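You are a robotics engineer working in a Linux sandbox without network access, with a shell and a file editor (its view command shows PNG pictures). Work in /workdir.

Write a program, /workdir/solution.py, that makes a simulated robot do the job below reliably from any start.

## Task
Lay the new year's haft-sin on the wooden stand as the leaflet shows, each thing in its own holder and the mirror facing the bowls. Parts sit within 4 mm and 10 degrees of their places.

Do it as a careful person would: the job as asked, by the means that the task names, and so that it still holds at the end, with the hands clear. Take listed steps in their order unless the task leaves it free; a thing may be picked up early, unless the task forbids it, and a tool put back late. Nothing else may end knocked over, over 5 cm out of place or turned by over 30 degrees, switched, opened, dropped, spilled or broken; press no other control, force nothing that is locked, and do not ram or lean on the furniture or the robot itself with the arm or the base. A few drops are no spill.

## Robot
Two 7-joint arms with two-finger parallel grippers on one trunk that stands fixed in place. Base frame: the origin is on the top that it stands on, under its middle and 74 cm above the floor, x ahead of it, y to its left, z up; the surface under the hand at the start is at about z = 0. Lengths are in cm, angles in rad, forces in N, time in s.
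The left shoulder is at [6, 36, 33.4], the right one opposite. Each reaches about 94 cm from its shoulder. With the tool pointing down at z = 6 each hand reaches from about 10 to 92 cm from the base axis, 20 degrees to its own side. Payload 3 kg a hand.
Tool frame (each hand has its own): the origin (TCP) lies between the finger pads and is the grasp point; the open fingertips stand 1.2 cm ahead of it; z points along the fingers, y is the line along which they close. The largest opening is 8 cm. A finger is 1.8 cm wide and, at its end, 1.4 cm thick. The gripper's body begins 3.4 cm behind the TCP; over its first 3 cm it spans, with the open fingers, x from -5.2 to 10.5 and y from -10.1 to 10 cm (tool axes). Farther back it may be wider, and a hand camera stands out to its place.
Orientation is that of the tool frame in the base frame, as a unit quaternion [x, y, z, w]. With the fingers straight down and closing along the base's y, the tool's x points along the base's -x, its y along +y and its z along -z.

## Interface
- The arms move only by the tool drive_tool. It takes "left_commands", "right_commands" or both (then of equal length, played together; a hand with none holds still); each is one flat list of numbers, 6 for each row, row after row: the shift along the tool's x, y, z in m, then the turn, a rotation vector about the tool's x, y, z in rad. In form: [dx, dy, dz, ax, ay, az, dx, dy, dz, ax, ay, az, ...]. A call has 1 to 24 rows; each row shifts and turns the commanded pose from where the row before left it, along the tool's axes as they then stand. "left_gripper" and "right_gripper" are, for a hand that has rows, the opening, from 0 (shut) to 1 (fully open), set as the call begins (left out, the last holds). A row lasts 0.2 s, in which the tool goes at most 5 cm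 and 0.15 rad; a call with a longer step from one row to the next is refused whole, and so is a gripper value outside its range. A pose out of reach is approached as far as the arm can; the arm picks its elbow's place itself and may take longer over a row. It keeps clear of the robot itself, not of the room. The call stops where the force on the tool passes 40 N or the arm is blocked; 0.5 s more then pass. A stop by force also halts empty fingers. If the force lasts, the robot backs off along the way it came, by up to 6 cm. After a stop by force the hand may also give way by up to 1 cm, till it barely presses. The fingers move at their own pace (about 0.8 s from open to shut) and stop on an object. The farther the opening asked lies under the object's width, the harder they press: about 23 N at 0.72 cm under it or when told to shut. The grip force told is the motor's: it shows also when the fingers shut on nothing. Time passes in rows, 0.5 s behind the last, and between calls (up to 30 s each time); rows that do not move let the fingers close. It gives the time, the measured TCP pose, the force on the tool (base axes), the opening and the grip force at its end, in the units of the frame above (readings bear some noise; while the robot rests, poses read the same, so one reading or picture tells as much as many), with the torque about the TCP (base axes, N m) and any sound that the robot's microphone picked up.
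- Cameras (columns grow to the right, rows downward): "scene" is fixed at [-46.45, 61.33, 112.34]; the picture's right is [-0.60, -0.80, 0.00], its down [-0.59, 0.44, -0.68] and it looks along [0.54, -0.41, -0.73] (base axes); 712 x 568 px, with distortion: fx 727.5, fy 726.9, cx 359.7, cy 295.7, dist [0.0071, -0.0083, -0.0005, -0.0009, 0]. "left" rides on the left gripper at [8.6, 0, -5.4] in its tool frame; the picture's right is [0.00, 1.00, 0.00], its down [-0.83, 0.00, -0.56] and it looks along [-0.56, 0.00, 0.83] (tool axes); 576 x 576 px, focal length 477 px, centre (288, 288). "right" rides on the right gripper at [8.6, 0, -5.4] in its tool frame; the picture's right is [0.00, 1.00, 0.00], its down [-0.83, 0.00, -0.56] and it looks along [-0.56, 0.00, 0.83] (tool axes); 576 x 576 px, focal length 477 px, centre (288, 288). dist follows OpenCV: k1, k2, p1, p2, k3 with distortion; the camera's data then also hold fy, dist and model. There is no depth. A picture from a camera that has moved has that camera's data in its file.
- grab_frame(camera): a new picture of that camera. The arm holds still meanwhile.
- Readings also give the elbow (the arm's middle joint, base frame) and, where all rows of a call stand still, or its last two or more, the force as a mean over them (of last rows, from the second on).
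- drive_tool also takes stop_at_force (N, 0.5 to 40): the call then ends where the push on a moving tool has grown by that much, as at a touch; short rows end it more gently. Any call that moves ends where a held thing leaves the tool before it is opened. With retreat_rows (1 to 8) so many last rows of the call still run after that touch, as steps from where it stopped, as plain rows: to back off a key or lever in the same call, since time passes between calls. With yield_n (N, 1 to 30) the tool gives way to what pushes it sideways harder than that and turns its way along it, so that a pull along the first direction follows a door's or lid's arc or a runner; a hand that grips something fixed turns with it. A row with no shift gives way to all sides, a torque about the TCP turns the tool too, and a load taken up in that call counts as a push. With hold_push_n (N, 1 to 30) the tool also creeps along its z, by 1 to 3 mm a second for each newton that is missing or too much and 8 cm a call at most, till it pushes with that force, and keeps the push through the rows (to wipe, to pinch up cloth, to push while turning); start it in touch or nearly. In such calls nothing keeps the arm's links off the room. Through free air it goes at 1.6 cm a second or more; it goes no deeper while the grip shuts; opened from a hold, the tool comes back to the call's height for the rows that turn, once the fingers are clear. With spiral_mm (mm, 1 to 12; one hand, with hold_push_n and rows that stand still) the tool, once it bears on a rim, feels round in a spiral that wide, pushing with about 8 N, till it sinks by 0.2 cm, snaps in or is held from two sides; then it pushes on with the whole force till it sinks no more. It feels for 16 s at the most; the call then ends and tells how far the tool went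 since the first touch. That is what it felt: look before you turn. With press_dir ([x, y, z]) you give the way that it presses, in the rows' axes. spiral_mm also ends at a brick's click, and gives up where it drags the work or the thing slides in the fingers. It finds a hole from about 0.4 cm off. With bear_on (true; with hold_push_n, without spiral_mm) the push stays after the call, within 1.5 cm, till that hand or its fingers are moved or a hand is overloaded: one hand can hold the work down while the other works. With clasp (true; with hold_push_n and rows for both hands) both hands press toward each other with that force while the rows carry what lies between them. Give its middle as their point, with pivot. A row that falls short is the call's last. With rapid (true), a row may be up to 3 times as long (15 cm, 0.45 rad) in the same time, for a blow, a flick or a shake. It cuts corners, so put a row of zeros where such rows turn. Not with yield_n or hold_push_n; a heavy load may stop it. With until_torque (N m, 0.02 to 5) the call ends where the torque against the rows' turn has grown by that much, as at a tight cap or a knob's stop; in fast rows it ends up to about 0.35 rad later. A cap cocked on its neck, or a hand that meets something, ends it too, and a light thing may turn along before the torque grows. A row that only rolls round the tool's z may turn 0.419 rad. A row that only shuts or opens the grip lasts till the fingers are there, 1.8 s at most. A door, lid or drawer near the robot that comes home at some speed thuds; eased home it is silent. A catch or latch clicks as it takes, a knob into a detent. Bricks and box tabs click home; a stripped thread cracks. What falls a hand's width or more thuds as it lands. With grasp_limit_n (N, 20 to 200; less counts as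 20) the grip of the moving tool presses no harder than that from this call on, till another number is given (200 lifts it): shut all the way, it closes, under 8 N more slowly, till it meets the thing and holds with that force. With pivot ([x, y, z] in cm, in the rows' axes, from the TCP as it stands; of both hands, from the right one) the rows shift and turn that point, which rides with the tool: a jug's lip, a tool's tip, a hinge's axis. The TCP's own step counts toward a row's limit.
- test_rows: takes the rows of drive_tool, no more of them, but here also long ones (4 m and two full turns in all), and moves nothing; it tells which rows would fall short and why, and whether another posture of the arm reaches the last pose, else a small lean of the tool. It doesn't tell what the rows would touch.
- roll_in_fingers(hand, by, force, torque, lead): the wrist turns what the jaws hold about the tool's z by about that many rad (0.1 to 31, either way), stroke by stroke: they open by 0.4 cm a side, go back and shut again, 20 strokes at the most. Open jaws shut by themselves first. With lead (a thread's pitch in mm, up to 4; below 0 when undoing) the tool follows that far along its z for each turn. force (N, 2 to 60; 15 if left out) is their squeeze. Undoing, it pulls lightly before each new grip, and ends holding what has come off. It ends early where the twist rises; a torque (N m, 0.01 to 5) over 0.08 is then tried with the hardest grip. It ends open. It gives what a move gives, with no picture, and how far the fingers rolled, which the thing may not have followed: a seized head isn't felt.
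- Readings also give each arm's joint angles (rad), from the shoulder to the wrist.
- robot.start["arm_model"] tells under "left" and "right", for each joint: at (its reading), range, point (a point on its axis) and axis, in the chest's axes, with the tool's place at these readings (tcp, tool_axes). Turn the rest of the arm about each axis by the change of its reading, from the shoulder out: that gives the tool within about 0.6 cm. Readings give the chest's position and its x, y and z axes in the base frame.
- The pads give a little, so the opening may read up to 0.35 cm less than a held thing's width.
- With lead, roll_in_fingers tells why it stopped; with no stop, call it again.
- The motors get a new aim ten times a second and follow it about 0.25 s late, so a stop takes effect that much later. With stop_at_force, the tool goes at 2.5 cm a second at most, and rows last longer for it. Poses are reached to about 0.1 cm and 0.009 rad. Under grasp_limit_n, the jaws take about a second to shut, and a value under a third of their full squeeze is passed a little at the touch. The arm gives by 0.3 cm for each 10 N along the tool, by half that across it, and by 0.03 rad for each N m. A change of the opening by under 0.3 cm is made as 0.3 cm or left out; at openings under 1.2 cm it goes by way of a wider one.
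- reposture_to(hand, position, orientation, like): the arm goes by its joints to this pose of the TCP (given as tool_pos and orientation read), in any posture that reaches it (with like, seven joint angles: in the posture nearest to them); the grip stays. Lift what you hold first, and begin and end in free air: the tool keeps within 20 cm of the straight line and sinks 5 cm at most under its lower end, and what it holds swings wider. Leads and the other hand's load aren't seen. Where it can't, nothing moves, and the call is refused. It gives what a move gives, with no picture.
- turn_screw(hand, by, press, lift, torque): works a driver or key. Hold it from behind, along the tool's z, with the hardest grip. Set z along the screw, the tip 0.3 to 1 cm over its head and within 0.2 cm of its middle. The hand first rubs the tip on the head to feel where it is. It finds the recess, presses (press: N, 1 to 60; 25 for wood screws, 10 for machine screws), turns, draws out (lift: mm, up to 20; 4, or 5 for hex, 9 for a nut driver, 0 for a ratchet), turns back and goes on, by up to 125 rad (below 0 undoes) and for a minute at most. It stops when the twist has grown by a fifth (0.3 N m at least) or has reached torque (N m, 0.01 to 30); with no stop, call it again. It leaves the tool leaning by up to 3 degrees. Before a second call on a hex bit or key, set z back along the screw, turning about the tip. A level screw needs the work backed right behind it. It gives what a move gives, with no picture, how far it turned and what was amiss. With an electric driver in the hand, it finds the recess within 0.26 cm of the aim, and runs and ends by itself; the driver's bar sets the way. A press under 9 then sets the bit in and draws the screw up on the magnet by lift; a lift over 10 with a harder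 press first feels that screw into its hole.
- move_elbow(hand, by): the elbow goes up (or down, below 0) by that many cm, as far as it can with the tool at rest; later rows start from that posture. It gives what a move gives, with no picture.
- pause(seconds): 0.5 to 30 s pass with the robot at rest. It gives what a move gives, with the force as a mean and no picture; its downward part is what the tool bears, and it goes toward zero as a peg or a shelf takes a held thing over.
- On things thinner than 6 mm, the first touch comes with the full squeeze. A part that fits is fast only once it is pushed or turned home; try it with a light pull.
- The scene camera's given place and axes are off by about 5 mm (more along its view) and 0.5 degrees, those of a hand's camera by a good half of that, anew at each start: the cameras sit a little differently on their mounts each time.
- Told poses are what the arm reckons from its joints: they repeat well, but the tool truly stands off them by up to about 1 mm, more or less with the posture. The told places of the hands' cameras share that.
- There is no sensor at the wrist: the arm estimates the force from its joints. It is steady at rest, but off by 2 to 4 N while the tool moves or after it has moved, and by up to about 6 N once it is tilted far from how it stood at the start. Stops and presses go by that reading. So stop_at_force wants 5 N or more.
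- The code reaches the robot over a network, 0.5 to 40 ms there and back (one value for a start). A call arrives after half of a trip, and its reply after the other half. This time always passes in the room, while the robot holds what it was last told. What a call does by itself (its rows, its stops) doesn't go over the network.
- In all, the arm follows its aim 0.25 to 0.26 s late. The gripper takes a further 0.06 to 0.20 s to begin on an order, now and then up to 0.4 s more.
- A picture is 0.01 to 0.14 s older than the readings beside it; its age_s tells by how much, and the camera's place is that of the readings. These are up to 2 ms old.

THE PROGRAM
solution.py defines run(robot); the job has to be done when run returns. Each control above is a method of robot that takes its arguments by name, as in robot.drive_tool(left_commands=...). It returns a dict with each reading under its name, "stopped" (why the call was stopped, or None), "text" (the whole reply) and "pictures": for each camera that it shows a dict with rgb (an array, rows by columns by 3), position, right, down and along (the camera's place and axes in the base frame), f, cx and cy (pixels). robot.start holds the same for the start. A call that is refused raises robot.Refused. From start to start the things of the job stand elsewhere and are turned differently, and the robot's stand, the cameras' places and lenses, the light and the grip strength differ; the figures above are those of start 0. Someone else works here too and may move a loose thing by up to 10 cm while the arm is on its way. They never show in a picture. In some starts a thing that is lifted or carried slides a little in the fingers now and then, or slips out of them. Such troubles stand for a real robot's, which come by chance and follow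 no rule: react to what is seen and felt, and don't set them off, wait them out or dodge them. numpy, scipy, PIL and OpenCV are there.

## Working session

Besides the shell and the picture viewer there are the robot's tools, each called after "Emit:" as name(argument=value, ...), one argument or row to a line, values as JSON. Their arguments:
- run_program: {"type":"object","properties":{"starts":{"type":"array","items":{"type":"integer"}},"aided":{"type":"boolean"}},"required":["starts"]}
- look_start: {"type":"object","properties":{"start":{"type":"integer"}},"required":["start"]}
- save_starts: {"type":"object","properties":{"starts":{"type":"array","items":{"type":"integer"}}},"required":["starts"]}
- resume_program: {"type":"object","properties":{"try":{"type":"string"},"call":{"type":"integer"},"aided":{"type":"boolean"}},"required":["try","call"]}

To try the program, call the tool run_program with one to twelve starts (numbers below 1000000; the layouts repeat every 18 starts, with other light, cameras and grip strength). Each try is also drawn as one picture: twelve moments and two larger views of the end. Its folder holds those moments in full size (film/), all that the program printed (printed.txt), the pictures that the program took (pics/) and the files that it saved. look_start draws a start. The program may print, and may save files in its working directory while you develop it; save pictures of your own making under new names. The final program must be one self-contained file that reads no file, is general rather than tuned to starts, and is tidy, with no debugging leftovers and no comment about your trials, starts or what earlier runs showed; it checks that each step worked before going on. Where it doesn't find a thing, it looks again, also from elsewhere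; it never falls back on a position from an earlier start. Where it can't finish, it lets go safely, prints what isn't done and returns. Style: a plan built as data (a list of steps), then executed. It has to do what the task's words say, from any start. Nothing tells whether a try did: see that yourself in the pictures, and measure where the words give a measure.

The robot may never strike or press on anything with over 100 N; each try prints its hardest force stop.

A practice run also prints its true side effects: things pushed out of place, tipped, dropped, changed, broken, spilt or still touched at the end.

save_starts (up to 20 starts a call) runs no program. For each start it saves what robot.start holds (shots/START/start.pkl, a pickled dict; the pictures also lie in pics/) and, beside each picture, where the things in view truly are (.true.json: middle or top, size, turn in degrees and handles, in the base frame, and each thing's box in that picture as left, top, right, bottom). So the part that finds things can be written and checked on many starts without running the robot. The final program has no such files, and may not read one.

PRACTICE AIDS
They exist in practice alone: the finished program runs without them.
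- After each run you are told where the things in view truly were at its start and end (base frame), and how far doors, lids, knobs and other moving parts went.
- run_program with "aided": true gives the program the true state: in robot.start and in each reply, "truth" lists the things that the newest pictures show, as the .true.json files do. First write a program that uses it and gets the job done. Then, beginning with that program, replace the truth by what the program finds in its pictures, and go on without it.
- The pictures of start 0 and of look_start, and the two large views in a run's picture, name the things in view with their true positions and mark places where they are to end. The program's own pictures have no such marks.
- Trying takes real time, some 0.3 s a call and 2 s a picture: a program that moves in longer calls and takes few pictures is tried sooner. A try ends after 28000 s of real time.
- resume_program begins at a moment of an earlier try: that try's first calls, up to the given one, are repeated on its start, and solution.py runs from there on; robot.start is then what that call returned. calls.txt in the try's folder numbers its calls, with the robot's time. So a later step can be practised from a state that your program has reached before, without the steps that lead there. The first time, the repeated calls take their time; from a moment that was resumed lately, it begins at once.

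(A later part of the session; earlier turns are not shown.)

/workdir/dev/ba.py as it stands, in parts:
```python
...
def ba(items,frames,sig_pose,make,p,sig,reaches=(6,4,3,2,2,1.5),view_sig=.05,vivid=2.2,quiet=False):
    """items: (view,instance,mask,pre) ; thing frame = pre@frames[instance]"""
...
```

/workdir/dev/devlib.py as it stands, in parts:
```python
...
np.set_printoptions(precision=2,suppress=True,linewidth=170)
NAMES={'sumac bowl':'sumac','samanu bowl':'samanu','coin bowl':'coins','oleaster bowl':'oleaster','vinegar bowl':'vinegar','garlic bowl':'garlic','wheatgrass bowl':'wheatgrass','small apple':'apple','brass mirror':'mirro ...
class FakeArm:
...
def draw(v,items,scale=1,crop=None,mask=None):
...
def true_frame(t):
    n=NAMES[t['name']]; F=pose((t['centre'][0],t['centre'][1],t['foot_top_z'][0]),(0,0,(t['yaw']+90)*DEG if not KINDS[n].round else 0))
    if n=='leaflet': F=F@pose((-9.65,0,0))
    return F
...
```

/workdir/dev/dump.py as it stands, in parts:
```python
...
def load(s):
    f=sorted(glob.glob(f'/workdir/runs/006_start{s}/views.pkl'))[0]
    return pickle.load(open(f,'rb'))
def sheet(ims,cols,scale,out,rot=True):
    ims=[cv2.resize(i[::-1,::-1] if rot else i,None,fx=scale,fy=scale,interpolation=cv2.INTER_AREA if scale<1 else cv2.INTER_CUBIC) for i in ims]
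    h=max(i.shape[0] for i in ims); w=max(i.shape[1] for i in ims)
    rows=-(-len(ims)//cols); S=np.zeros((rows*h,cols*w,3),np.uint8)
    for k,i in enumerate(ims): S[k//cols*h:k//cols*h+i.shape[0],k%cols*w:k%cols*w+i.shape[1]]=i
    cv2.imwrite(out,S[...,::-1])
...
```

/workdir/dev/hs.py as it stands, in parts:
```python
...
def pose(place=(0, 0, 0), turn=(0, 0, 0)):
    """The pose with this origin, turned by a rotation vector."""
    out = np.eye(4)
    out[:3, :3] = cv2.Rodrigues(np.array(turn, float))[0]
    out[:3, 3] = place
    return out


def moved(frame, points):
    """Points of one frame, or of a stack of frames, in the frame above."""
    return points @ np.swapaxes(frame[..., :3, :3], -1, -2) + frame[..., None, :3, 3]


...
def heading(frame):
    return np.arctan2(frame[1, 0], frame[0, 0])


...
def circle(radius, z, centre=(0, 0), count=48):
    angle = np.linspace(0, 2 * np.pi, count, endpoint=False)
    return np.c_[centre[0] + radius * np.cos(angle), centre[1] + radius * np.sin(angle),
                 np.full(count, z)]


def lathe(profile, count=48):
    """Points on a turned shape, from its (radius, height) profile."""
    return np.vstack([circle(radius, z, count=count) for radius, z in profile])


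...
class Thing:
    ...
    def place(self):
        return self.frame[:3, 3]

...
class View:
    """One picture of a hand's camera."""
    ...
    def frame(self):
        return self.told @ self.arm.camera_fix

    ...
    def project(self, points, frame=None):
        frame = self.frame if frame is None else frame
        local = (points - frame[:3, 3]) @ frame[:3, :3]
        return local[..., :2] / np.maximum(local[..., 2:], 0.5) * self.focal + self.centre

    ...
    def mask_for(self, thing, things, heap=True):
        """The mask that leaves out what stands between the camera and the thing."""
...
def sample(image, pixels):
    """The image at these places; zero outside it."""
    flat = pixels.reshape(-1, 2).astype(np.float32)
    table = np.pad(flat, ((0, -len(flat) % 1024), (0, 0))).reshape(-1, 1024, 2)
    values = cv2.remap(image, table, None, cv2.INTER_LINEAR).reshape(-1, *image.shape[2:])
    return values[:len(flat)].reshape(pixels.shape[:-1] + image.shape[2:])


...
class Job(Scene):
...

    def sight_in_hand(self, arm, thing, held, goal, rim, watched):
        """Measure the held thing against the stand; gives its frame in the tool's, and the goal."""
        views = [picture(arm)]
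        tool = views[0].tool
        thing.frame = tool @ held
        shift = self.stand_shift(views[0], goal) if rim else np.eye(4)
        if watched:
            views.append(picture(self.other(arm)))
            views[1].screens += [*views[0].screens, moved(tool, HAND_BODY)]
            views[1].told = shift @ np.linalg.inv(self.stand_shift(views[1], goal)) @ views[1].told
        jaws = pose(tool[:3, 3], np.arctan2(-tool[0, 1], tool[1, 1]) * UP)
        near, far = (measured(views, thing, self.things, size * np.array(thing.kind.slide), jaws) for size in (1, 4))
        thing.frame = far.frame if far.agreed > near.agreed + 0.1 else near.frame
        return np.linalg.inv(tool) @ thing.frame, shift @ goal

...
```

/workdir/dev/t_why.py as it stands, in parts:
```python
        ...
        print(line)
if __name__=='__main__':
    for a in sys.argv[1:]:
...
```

View /workdir/dev/a.png

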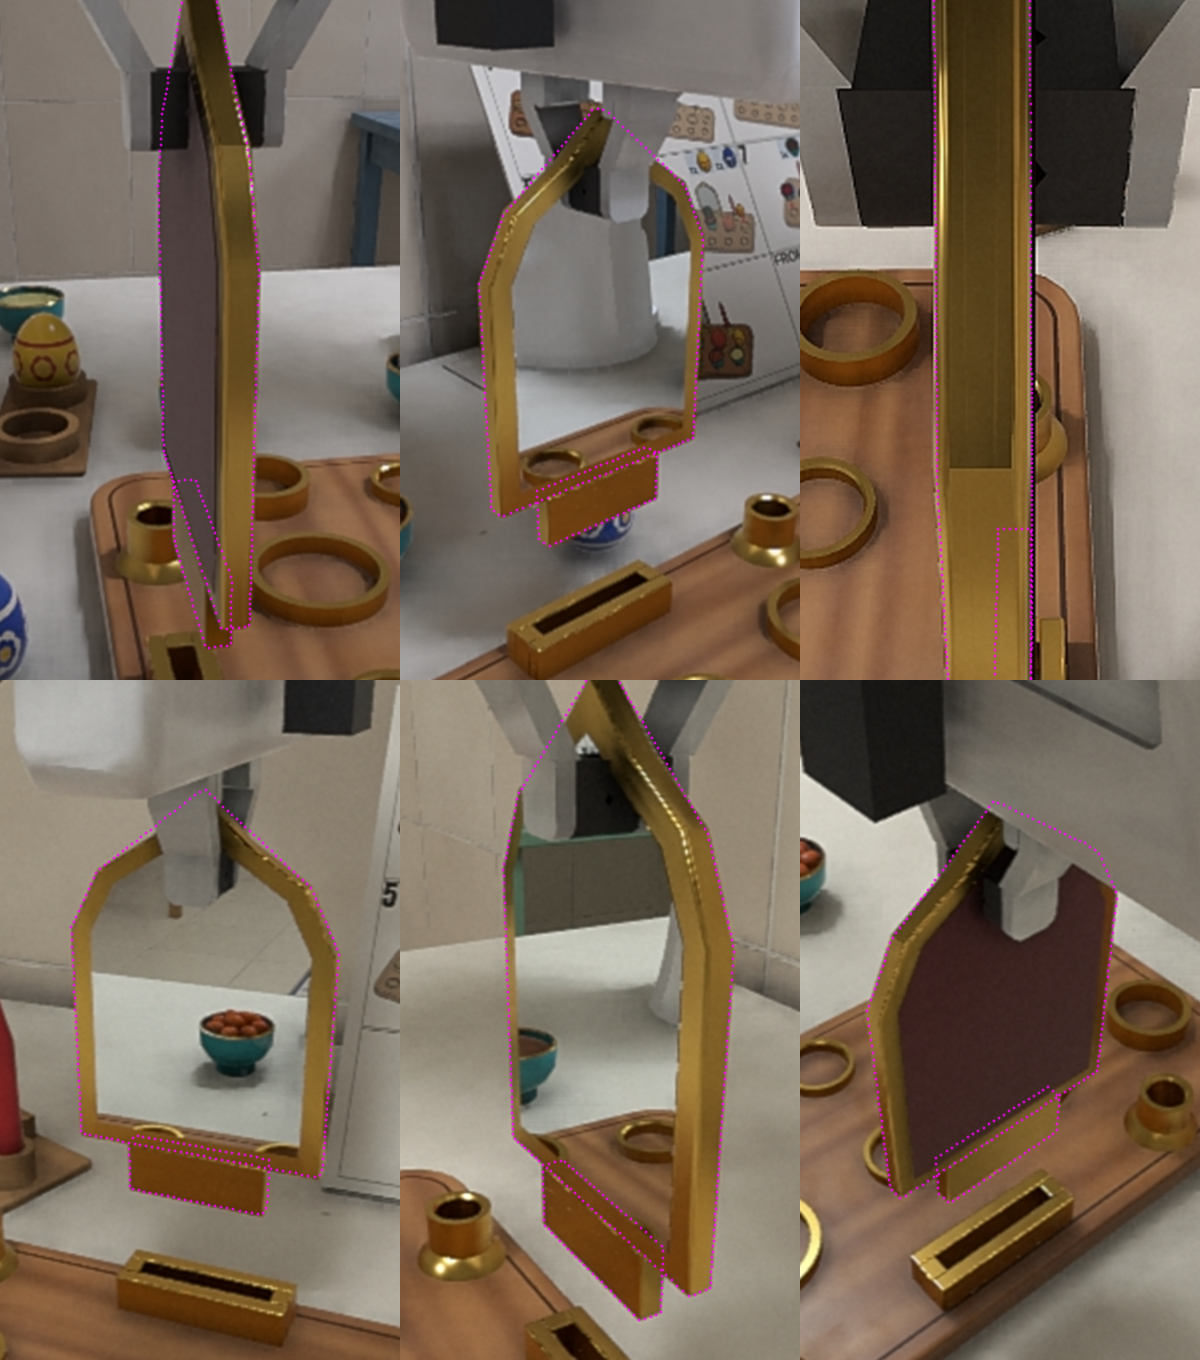

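```bash
cd /workdir/dev; export OMP_NUM_THREADS=1 OPENBLAS_NUM_THREADS=1; cat > t_close.py <<'EOF'
from ba import *
import os
def gather(names,runs,kinds=('pick','sits','sight_in_hand')):
    items=[];frames=[];sig=[];tags=[]
    for run in runs:
        L=pickle.load(open(f'/workdir/runs/{run}/views.pkl','rb')); last=None
        for i,d in enumerate(L):
            for f in d['fits'][:3]:
                if f[1] in names and f[0] in kinds:
                    first=last!='sight_in_hand'; last=f[0]
                    if f[0]=='sight_in_hand' and not first or d['gap']>7.9: break
                    a=FakeArm(d['side'],np.eye(4),d['pic']); a.camera_mount=d['mount']; a.camera_fix=d['fix']; a.gap=d['gap']; v=View(a,d['pic'])
                    things=[Thing(n,F,1,h) for n,F,h in d['things']]
                    th=min((t for t in things if t.name==f[1]),key=lambda t:np.linalg.norm(t.place-f[3][:3,3]))
                    tr=[t for t in d['truth'] if NAMES.get(t['name'])==f[1]]
                    if not tr: break
                    tr=min(tr,key=lambda t:np.linalg.norm(np.array(t['centre'])[:2]-th.place[:2]))
                    if f[0]=='sight_in_hand':
                        th.frame=f[2]; s=(.2,.2,.04,.03,.03,.01)
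                    else:
                        if tr['tilt']>0 or np.linalg.norm(np.array(tr['centre'])[:2]-f[3][:2,3])>.5: break
                        th.frame=pose((*f[3][:2,3],tr['foot_top_z'][0]),heading(f[3])*UP); s=(.2,.2,.03,0,0,.02)
                    items.append((v,len(frames),v.mask_for(th,things))); frames.append(th.frame); sig.append(s); tags.append((run,i,f[0],tr))
                    break
    return items,frames,np.array(sig),tags
RUNS=['011_start4']+[f'013_start{s}' for s in (0,1,5,6)]+['019_start3','019_start4','020_start1','020_start12']
def report(G,tags,mid):
    for k in ('pick','sits','sight_in_hand'):
        e=[np.r_[(F[:3,3]+mid*F[:3,2])[:2]-t[3]['centre'][:2],F[2,3]-t[3]['foot_top_z'][0]] for F,t in zip(G,tags) if t[2]==k]
        if e: print('  ',k,len(e),'mean',np.mean(e,0),'std',np.std(e,0))
def show(items,G,shapes,idx,z,size=(500,500),sc=1.5):
    ims=[]
    for k in idx:
        v=items[k][0]; im=draw(v,[(G[k],shapes)],sc); c=(v.project(moved(G[k],np.array([[0,0,z]])))[0]+.5)*sc
        ims.append(cv2.getRectSubPix(im,size,(float(int(c[0])),float(int(c[1])))))
    sheet(ims,3,1,'a.png')
if __name__=='__main__':
    items,frames,sig,tags=gather(['candle'],RUNS)
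    make=lambda p:[lathe([(p[0]-p[5],p[4]),(p[0],p[4]+p[5]),(p[0],p[1]),(p[2],p[3])],48)]
    p,G,d=ba(items,frames,sig,make,(.9,8.52,.27,11,0,.05),np.array([.1,.3,.1,.3,.1,.05]),view_sig=.02); report(G,tags,5.5)
    print([t[2][:4] for t in tags[:8]])
    show(items,G,make(p),range(6),5,(400,600))
EOF
python3 t_close.py
```

```text
p [ 0.885  8.558  0.273 11.158  0.082  0.071] medres 0.30 agree 0.80 n 35 view rms [0.001 0.001 0.001] pose mean [ 0.002 -0.03   0.001 -0.001 -0.001 -0.   ] rms [0.105 0.067 0.003 0.004 0.004 0.   ]
   pick 12 mean [-0.01  0.06 -0.  ] std [0.06 0.06 0.  ]
   sits 10 mean [-0.01  0.08  0.  ] std [0.08 0.1  0.  ]
   sight_in_hand 13 mean [ 0.08  0.02 -0.07] std [0.06 0.04 0.21]
['pick', 'sigh', 'sits', 'pick', 'sigh', 'sits', 'pick', 'sigh']
```

View /workdir/dev/a.png

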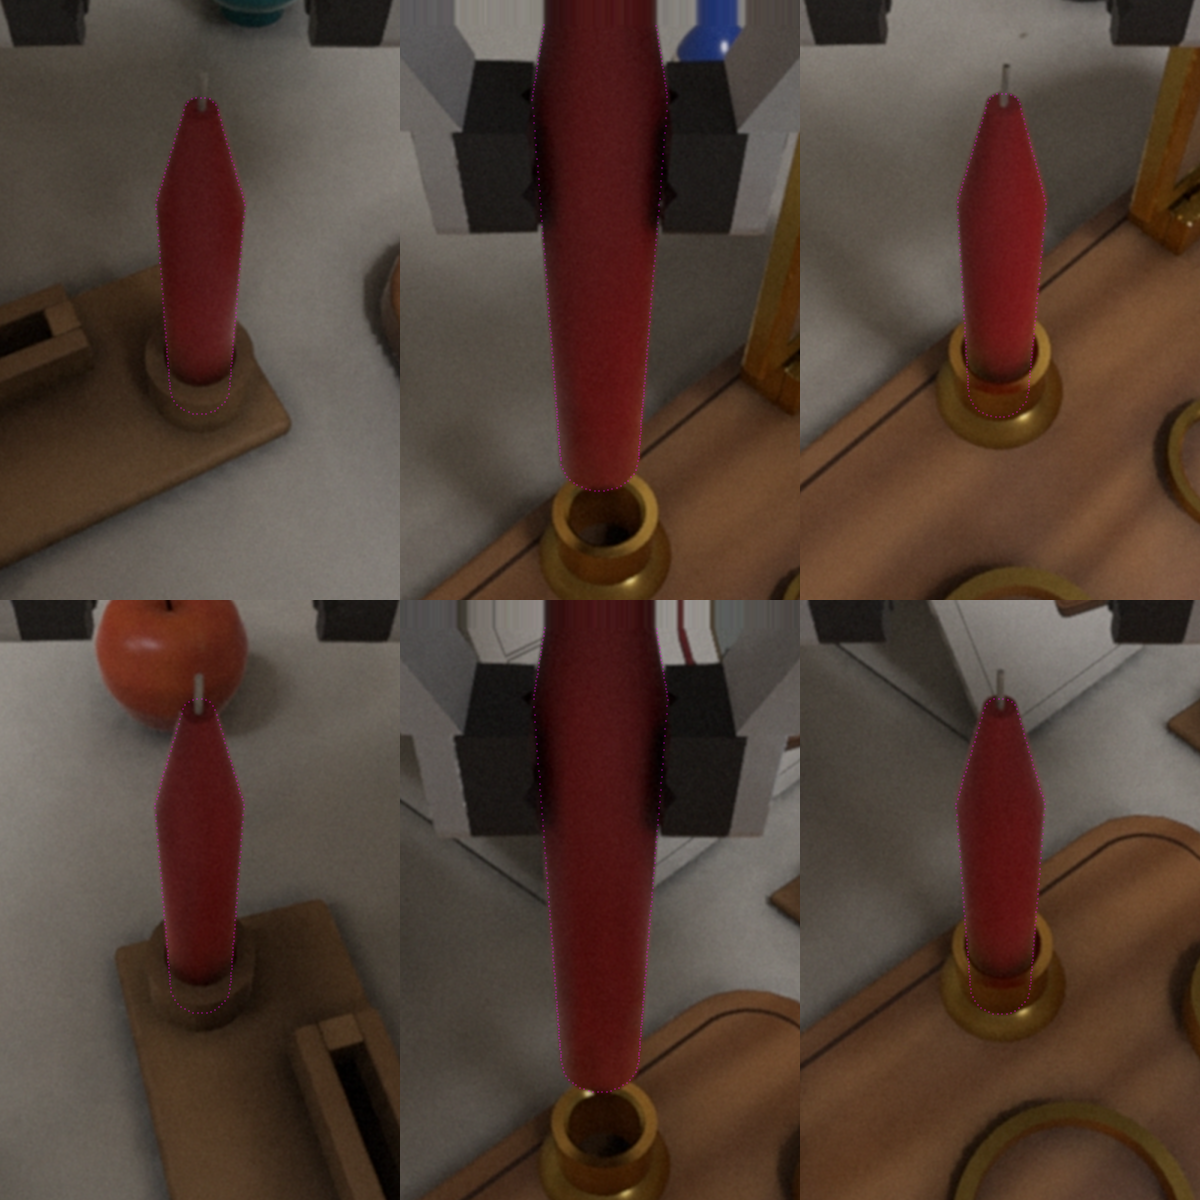

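```bash
cd /workdir/dev; export OMP_NUM_THREADS=1 OPENBLAS_NUM_THREADS=1; cat > t_c2.py <<'EOF'
from t_close import *
def prof(names,PROF,mid,extra=lambda p:[],pe=(),se=()):
    items,frames,sig,tags=gather(names,RUNS); z=[b for a,b in PROF]; n=len(z)
    make=lambda p:[lathe(list(zip(p[:n],z)),48)]+extra(p[n:])
    print(names); p,G,d=ba(items,frames,sig,make,[a for a,b in PROF]+list(pe),np.r_[np.full(n,.06),se],view_sig=.02,reaches=(4,3,2,2,1.5)); report(G,tags,mid)
    print('   old',np.array([a for a,b in PROF]))
    return items,G,make(p),tags
w=sys.argv[1]
if w=='egg': r=prof(['blue egg','yellow egg'],EGG,2.7)
if w=='apple': r=prof(['apple'],APPLE,2.6)
if w=='bowl': r=prof(['sumac','samanu','coins','vinegar','oleaster','garlic'],BOWL,2,lambda p:[circle(p[0],p[1]),circle(p[2],p[3])],(2.8,3.52,2.59,3.58),(.05,)*4)
if w=='mirror':
    items,frames,sig,tags=gather(['mirror'],RUNS,('pick','sits'))
    from t_mir import make
    p,G,d=ba(items,frames,sig,lambda p:[make(p)[0]],(5.14,2.35,11.31,3.985,13.53,16.6,.327,.06,.38,2.93,.36),np.array([.02,.1,.1,.02,.1,.1,.03,.03,.03,.01,.01]),view_sig=.02); report(G,tags,8.3)
    r=items,G,make(p),tags
pickle.dump((r[1],r[2]),open(f'/tmp/{w}.pkl','wb'))
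if len(sys.argv)>2: show(r[0],r[1],r[2],range(6),2.7,(400,420),1.3)
EOF
(python3 t_c2.py bowl > /tmp/b.txt &) ; python3 t_c2.py apple; python3 t_c2.py mirror | tail -3;  python3 t_c2.py egg 1; sleep 5; cat /tmp/b.txt
```

```text
['apple']
p [1.    1.7   2.1   2.588 2.829 2.697 2.404 1.8   1.   ] medres 0.43 agree 0.53 n 13 view rms [0.    0.    0.001] pose mean [ 0.003  0.003  0.001  0.     0.001 -0.   ] rms [0.035 0.031 0.002 0.001 0.002 0.   ]
   pick 5 mean [ 0.03 -0.01  0.  ] std [0.06 0.06 0.  ]
   sits 4 mean [-0.04  0.02  0.  ] std [0.07 0.06 0.  ]
   sight_in_hand 4 mean [-0.02 -0.06  0.04] std [0.05 0.07 0.1 ]
   old [1.   1.7  2.1  2.55 2.8  2.66 2.35 1.8  1.  ]
p [ 5.143  2.339 11.312  3.987 13.596 16.588  0.327  0.061  0.376  2.93   0.36 ] medres 0.40 agree 0.76 n 16 view rms [0.001 0.001 0.   ] pose mean [ 0.02  -0.007  0.     0.     0.    -0.002] rms [0.068 0.054 0.001 0.    0.    0.006]
   pick 9 mean [ 0.04  0.12 -0.  ] std [0.06 0.12 0.  ]
   sits 7 mean [0.07 0.02 0.  ] std [0.06 0.06 0.  ]
['blue egg', 'yellow egg']
p [0.9   1.257 1.672 1.943 2.061 1.978 1.743 1.369 0.7   0.2  ] medres 0.45 agree 0.59 n 28 view rms [0.    0.    0.001] pose mean [ 0.003 -0.01   0.001 -0.    -0.    -0.   ] rms [0.05  0.023 0.002 0.001 0.001 0.   ]
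   pick 11 mean [0.04 0.07 0.  ] std [0.11 0.07 0.  ]
   sits 7 mean [0.12 0.05 0.  ] std [0.19 0.12 0.  ]
   sight_in_hand 10 mean [-0.02  0.01  0.08] std [0.09 0.07 0.09]
   old [0.9  1.3  1.63 1.91 2.04 1.96 1.71 1.34 0.7  0.2 ]
['sumac', 'samanu', 'coins', 'vinegar', 'oleaster', 'garlic']
p [1.7   2.329 2.704 2.78  2.798 2.801 3.538 2.595 3.563] medres 0.35 agree 0.78 n 67 view rms [0.    0.    0.005] pose mean [ 0.002 -0.001  0.001  0.    -0.001 -0.   ] rms [0.039 0.048 0.012 0.008 0.006 0.   ]
   pick 23 mean [0.   0.01 0.  ] std [0.06 0.04 0.02]
   sits 21 mean [ 0.04  0.02 -0.  ] std [0.1  0.04 0.02]
   sight_in_hand 23 mean [ 0.02 -0.01  0.04] std [0.06 0.06 0.06]
   old [1.7  2.35 2.68 2.78 2.8 ]
```

View /workdir/dev/a.png

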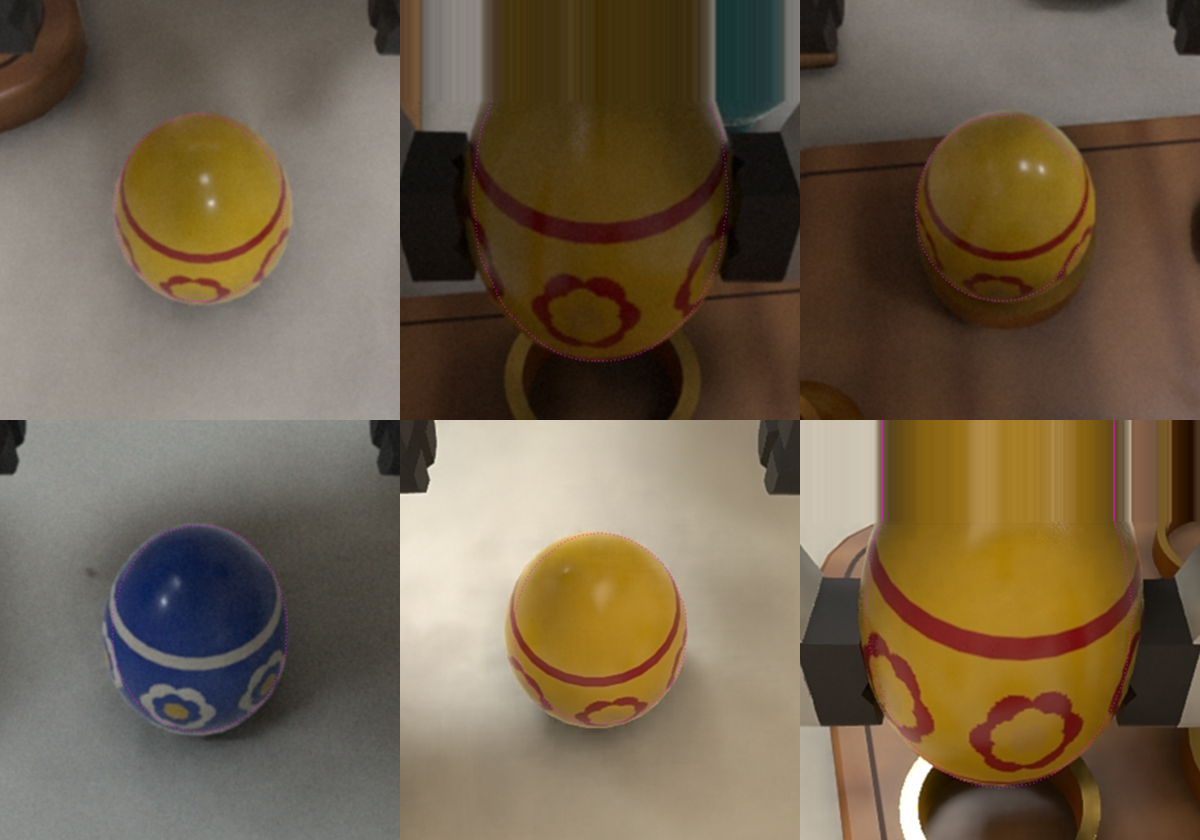

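```bash
cd /workdir/dev; export OMP_NUM_THREADS=1 OPENBLAS_NUM_THREADS=1; python3 -c "
import pickle
L=pickle.load(open('lay.pkl','rb'))
print({t['name']:t.get('size') for t in L[0] if 'egg' in t['name'] or 'apple' in t['name']})"
cat > t_c3.py <<'EOF'
from t_close import *
w=sys.argv[1]
if w=='egg':
    names=['blue egg','yellow egg']; P=[(0.9,0),(1.3,.3),(1.7,.8),(1.87,1.2),(2.0,1.6),(2.08,2.0),(2.1,2.4),(2.08,2.8),(2.02,3.2),(1.92,3.6),(1.77,4.0),(1.58,4.35),(1.35,4.7),(1.05,5.0),(.7,5.25),(.2,5.42)]; mid=2.7
else:
    names=['apple']; P=[(1.0,0),(1.7,.3),(2.15,.8),(2.4,1.2),(2.6,1.6),(2.76,2.1),(2.84,2.6),(2.82,3.05),(2.72,3.5),(2.6,3.9),(2.41,4.3),(2.15,4.62),(1.8,4.9),(1.0,5.15)]; mid=2.6
items,frames,sig,tags=gather(names,RUNS); z=[b for a,b in P]; n=len(z); r0=np.array([a for a,b in P])
B=np.stack([np.exp(-((np.array(z)-c)/.9)**2) for c in (0.5,1.5,2.5,3.5,4.5,5.4)],1)
make=lambda p:[lathe(list(zip(r0+B@p,z)),64)]
p,G,d=ba(items,frames,sig,make,np.zeros(6),.06,view_sig=.02,reaches=(6,5,4,3,2,2,1.5)); report(G,tags,mid)
print([(round(float(a),2),b) for a,b in zip(r0+B@p,z)])
if w=='egg':
  # bands, poses held fixed
  vs=[]
  for k,(v,i,m) in enumerate(items):
    toward=(v.frame[:3,3]-G[k][:3,3])@G[k][:3,:3]; az=np.arctan2(toward[1],toward[0])
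    zz=np.arange(.8,4.6,.01); rr=np.interp(zz,z,r0+B@p); prof=[]
    for a in (-.5,-.25,0,.25,.5):
        pts=np.c_[rr*np.cos(az+a),rr*np.sin(az+a),zz]; prof.append(sample(v.log,v.project(moved(G[k],pts))))
    prof=np.median(prof,0); g=np.linalg.norm(np.gradient(prof,axis=0),axis=1); sel=zz>3.6
    i1=np.argmax(g*sel*(zz<4.0)); i2=np.argmax(g*(zz>4.0)); vs.append((zz[i1],zz[i2]))
  print('upper band',np.median(vs,0),np.std(vs,0))
if len(sys.argv)>2: show(items,G,make(p),range(6),2.7,(400,420),1.3)
EOF
(python3 t_c3.py egg > /tmp/b.txt &) ; python3 t_c3.py apple 1; sleep 8; cat /tmp/b.txt
```

```text
{'small apple': [5.7, 5.4, 5.2], 'blue wooden egg': [4.3, 4.1, 5.5], 'yellow wooden egg': [4.3, 4.1, 5.5], 'egg rest': [14.0, 6.0, 1.9]}
p [ 0.004 -0.018  0.017  0.058 -0.089 -0.01 ] medres 0.30 agree 0.88 n 13 view rms [0.001 0.001 0.003] pose mean [ 0.033  0.032 -0.     0.001  0.     0.   ] rms [0.063 0.064 0.006 0.002 0.002 0.   ]
   pick 5 mean [ 0.07  0.02 -0.  ] std [0.04 0.01 0.01]
   sits 4 mean [-0.   -0.04  0.  ] std [0.06 0.04 0.01]
   sight_in_hand 4 mean [-0.01 -0.07  0.04] std [0.03 0.08 0.1 ]
[(1.0, 0), (1.7, 0.3), (2.14, 0.8), (2.39, 1.2), (2.59, 1.6), (2.77, 2.1), (2.87, 2.6), (2.87, 3.05), (2.76, 3.5), (2.59, 3.9), (2.35, 4.3), (2.07, 4.62), (1.72, 4.9), (0.94, 5.15)]
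p [0.01  0.052 0.011 0.012 0.03  0.06 ] medres 0.42 agree 0.74 n 28 view rms [0.001 0.001 0.002] pose mean [-0.011 -0.024  0.001 -0.    -0.    -0.   ] rms [0.096 0.053 0.004 0.001 0.002 0.   ]
   pick 11 mean [0.02 0.01 0.  ] std [0.09 0.04 0.01]
   sits 7 mean [0.08 0.09 0.  ] std [0.16 0.14 0.  ]
   sight_in_hand 10 mean [-0.03 -0.01  0.08] std [0.11 0.07 0.09]
[(0.91, 0), (1.32, 0.3), (1.74, 0.8), (1.92, 1.2), (2.06, 1.6), (2.13, 2.0), (2.13, 2.4), (2.1, 2.8), (2.04, 3.2), (1.95, 3.6), (1.81, 4.0), (1.63, 4.35), (1.41, 4.7), (1.12, 5.0), (0.77, 5.25), (0.27, 5.42)]
upper band [3.88 4.16] [0.04 0.12]
```

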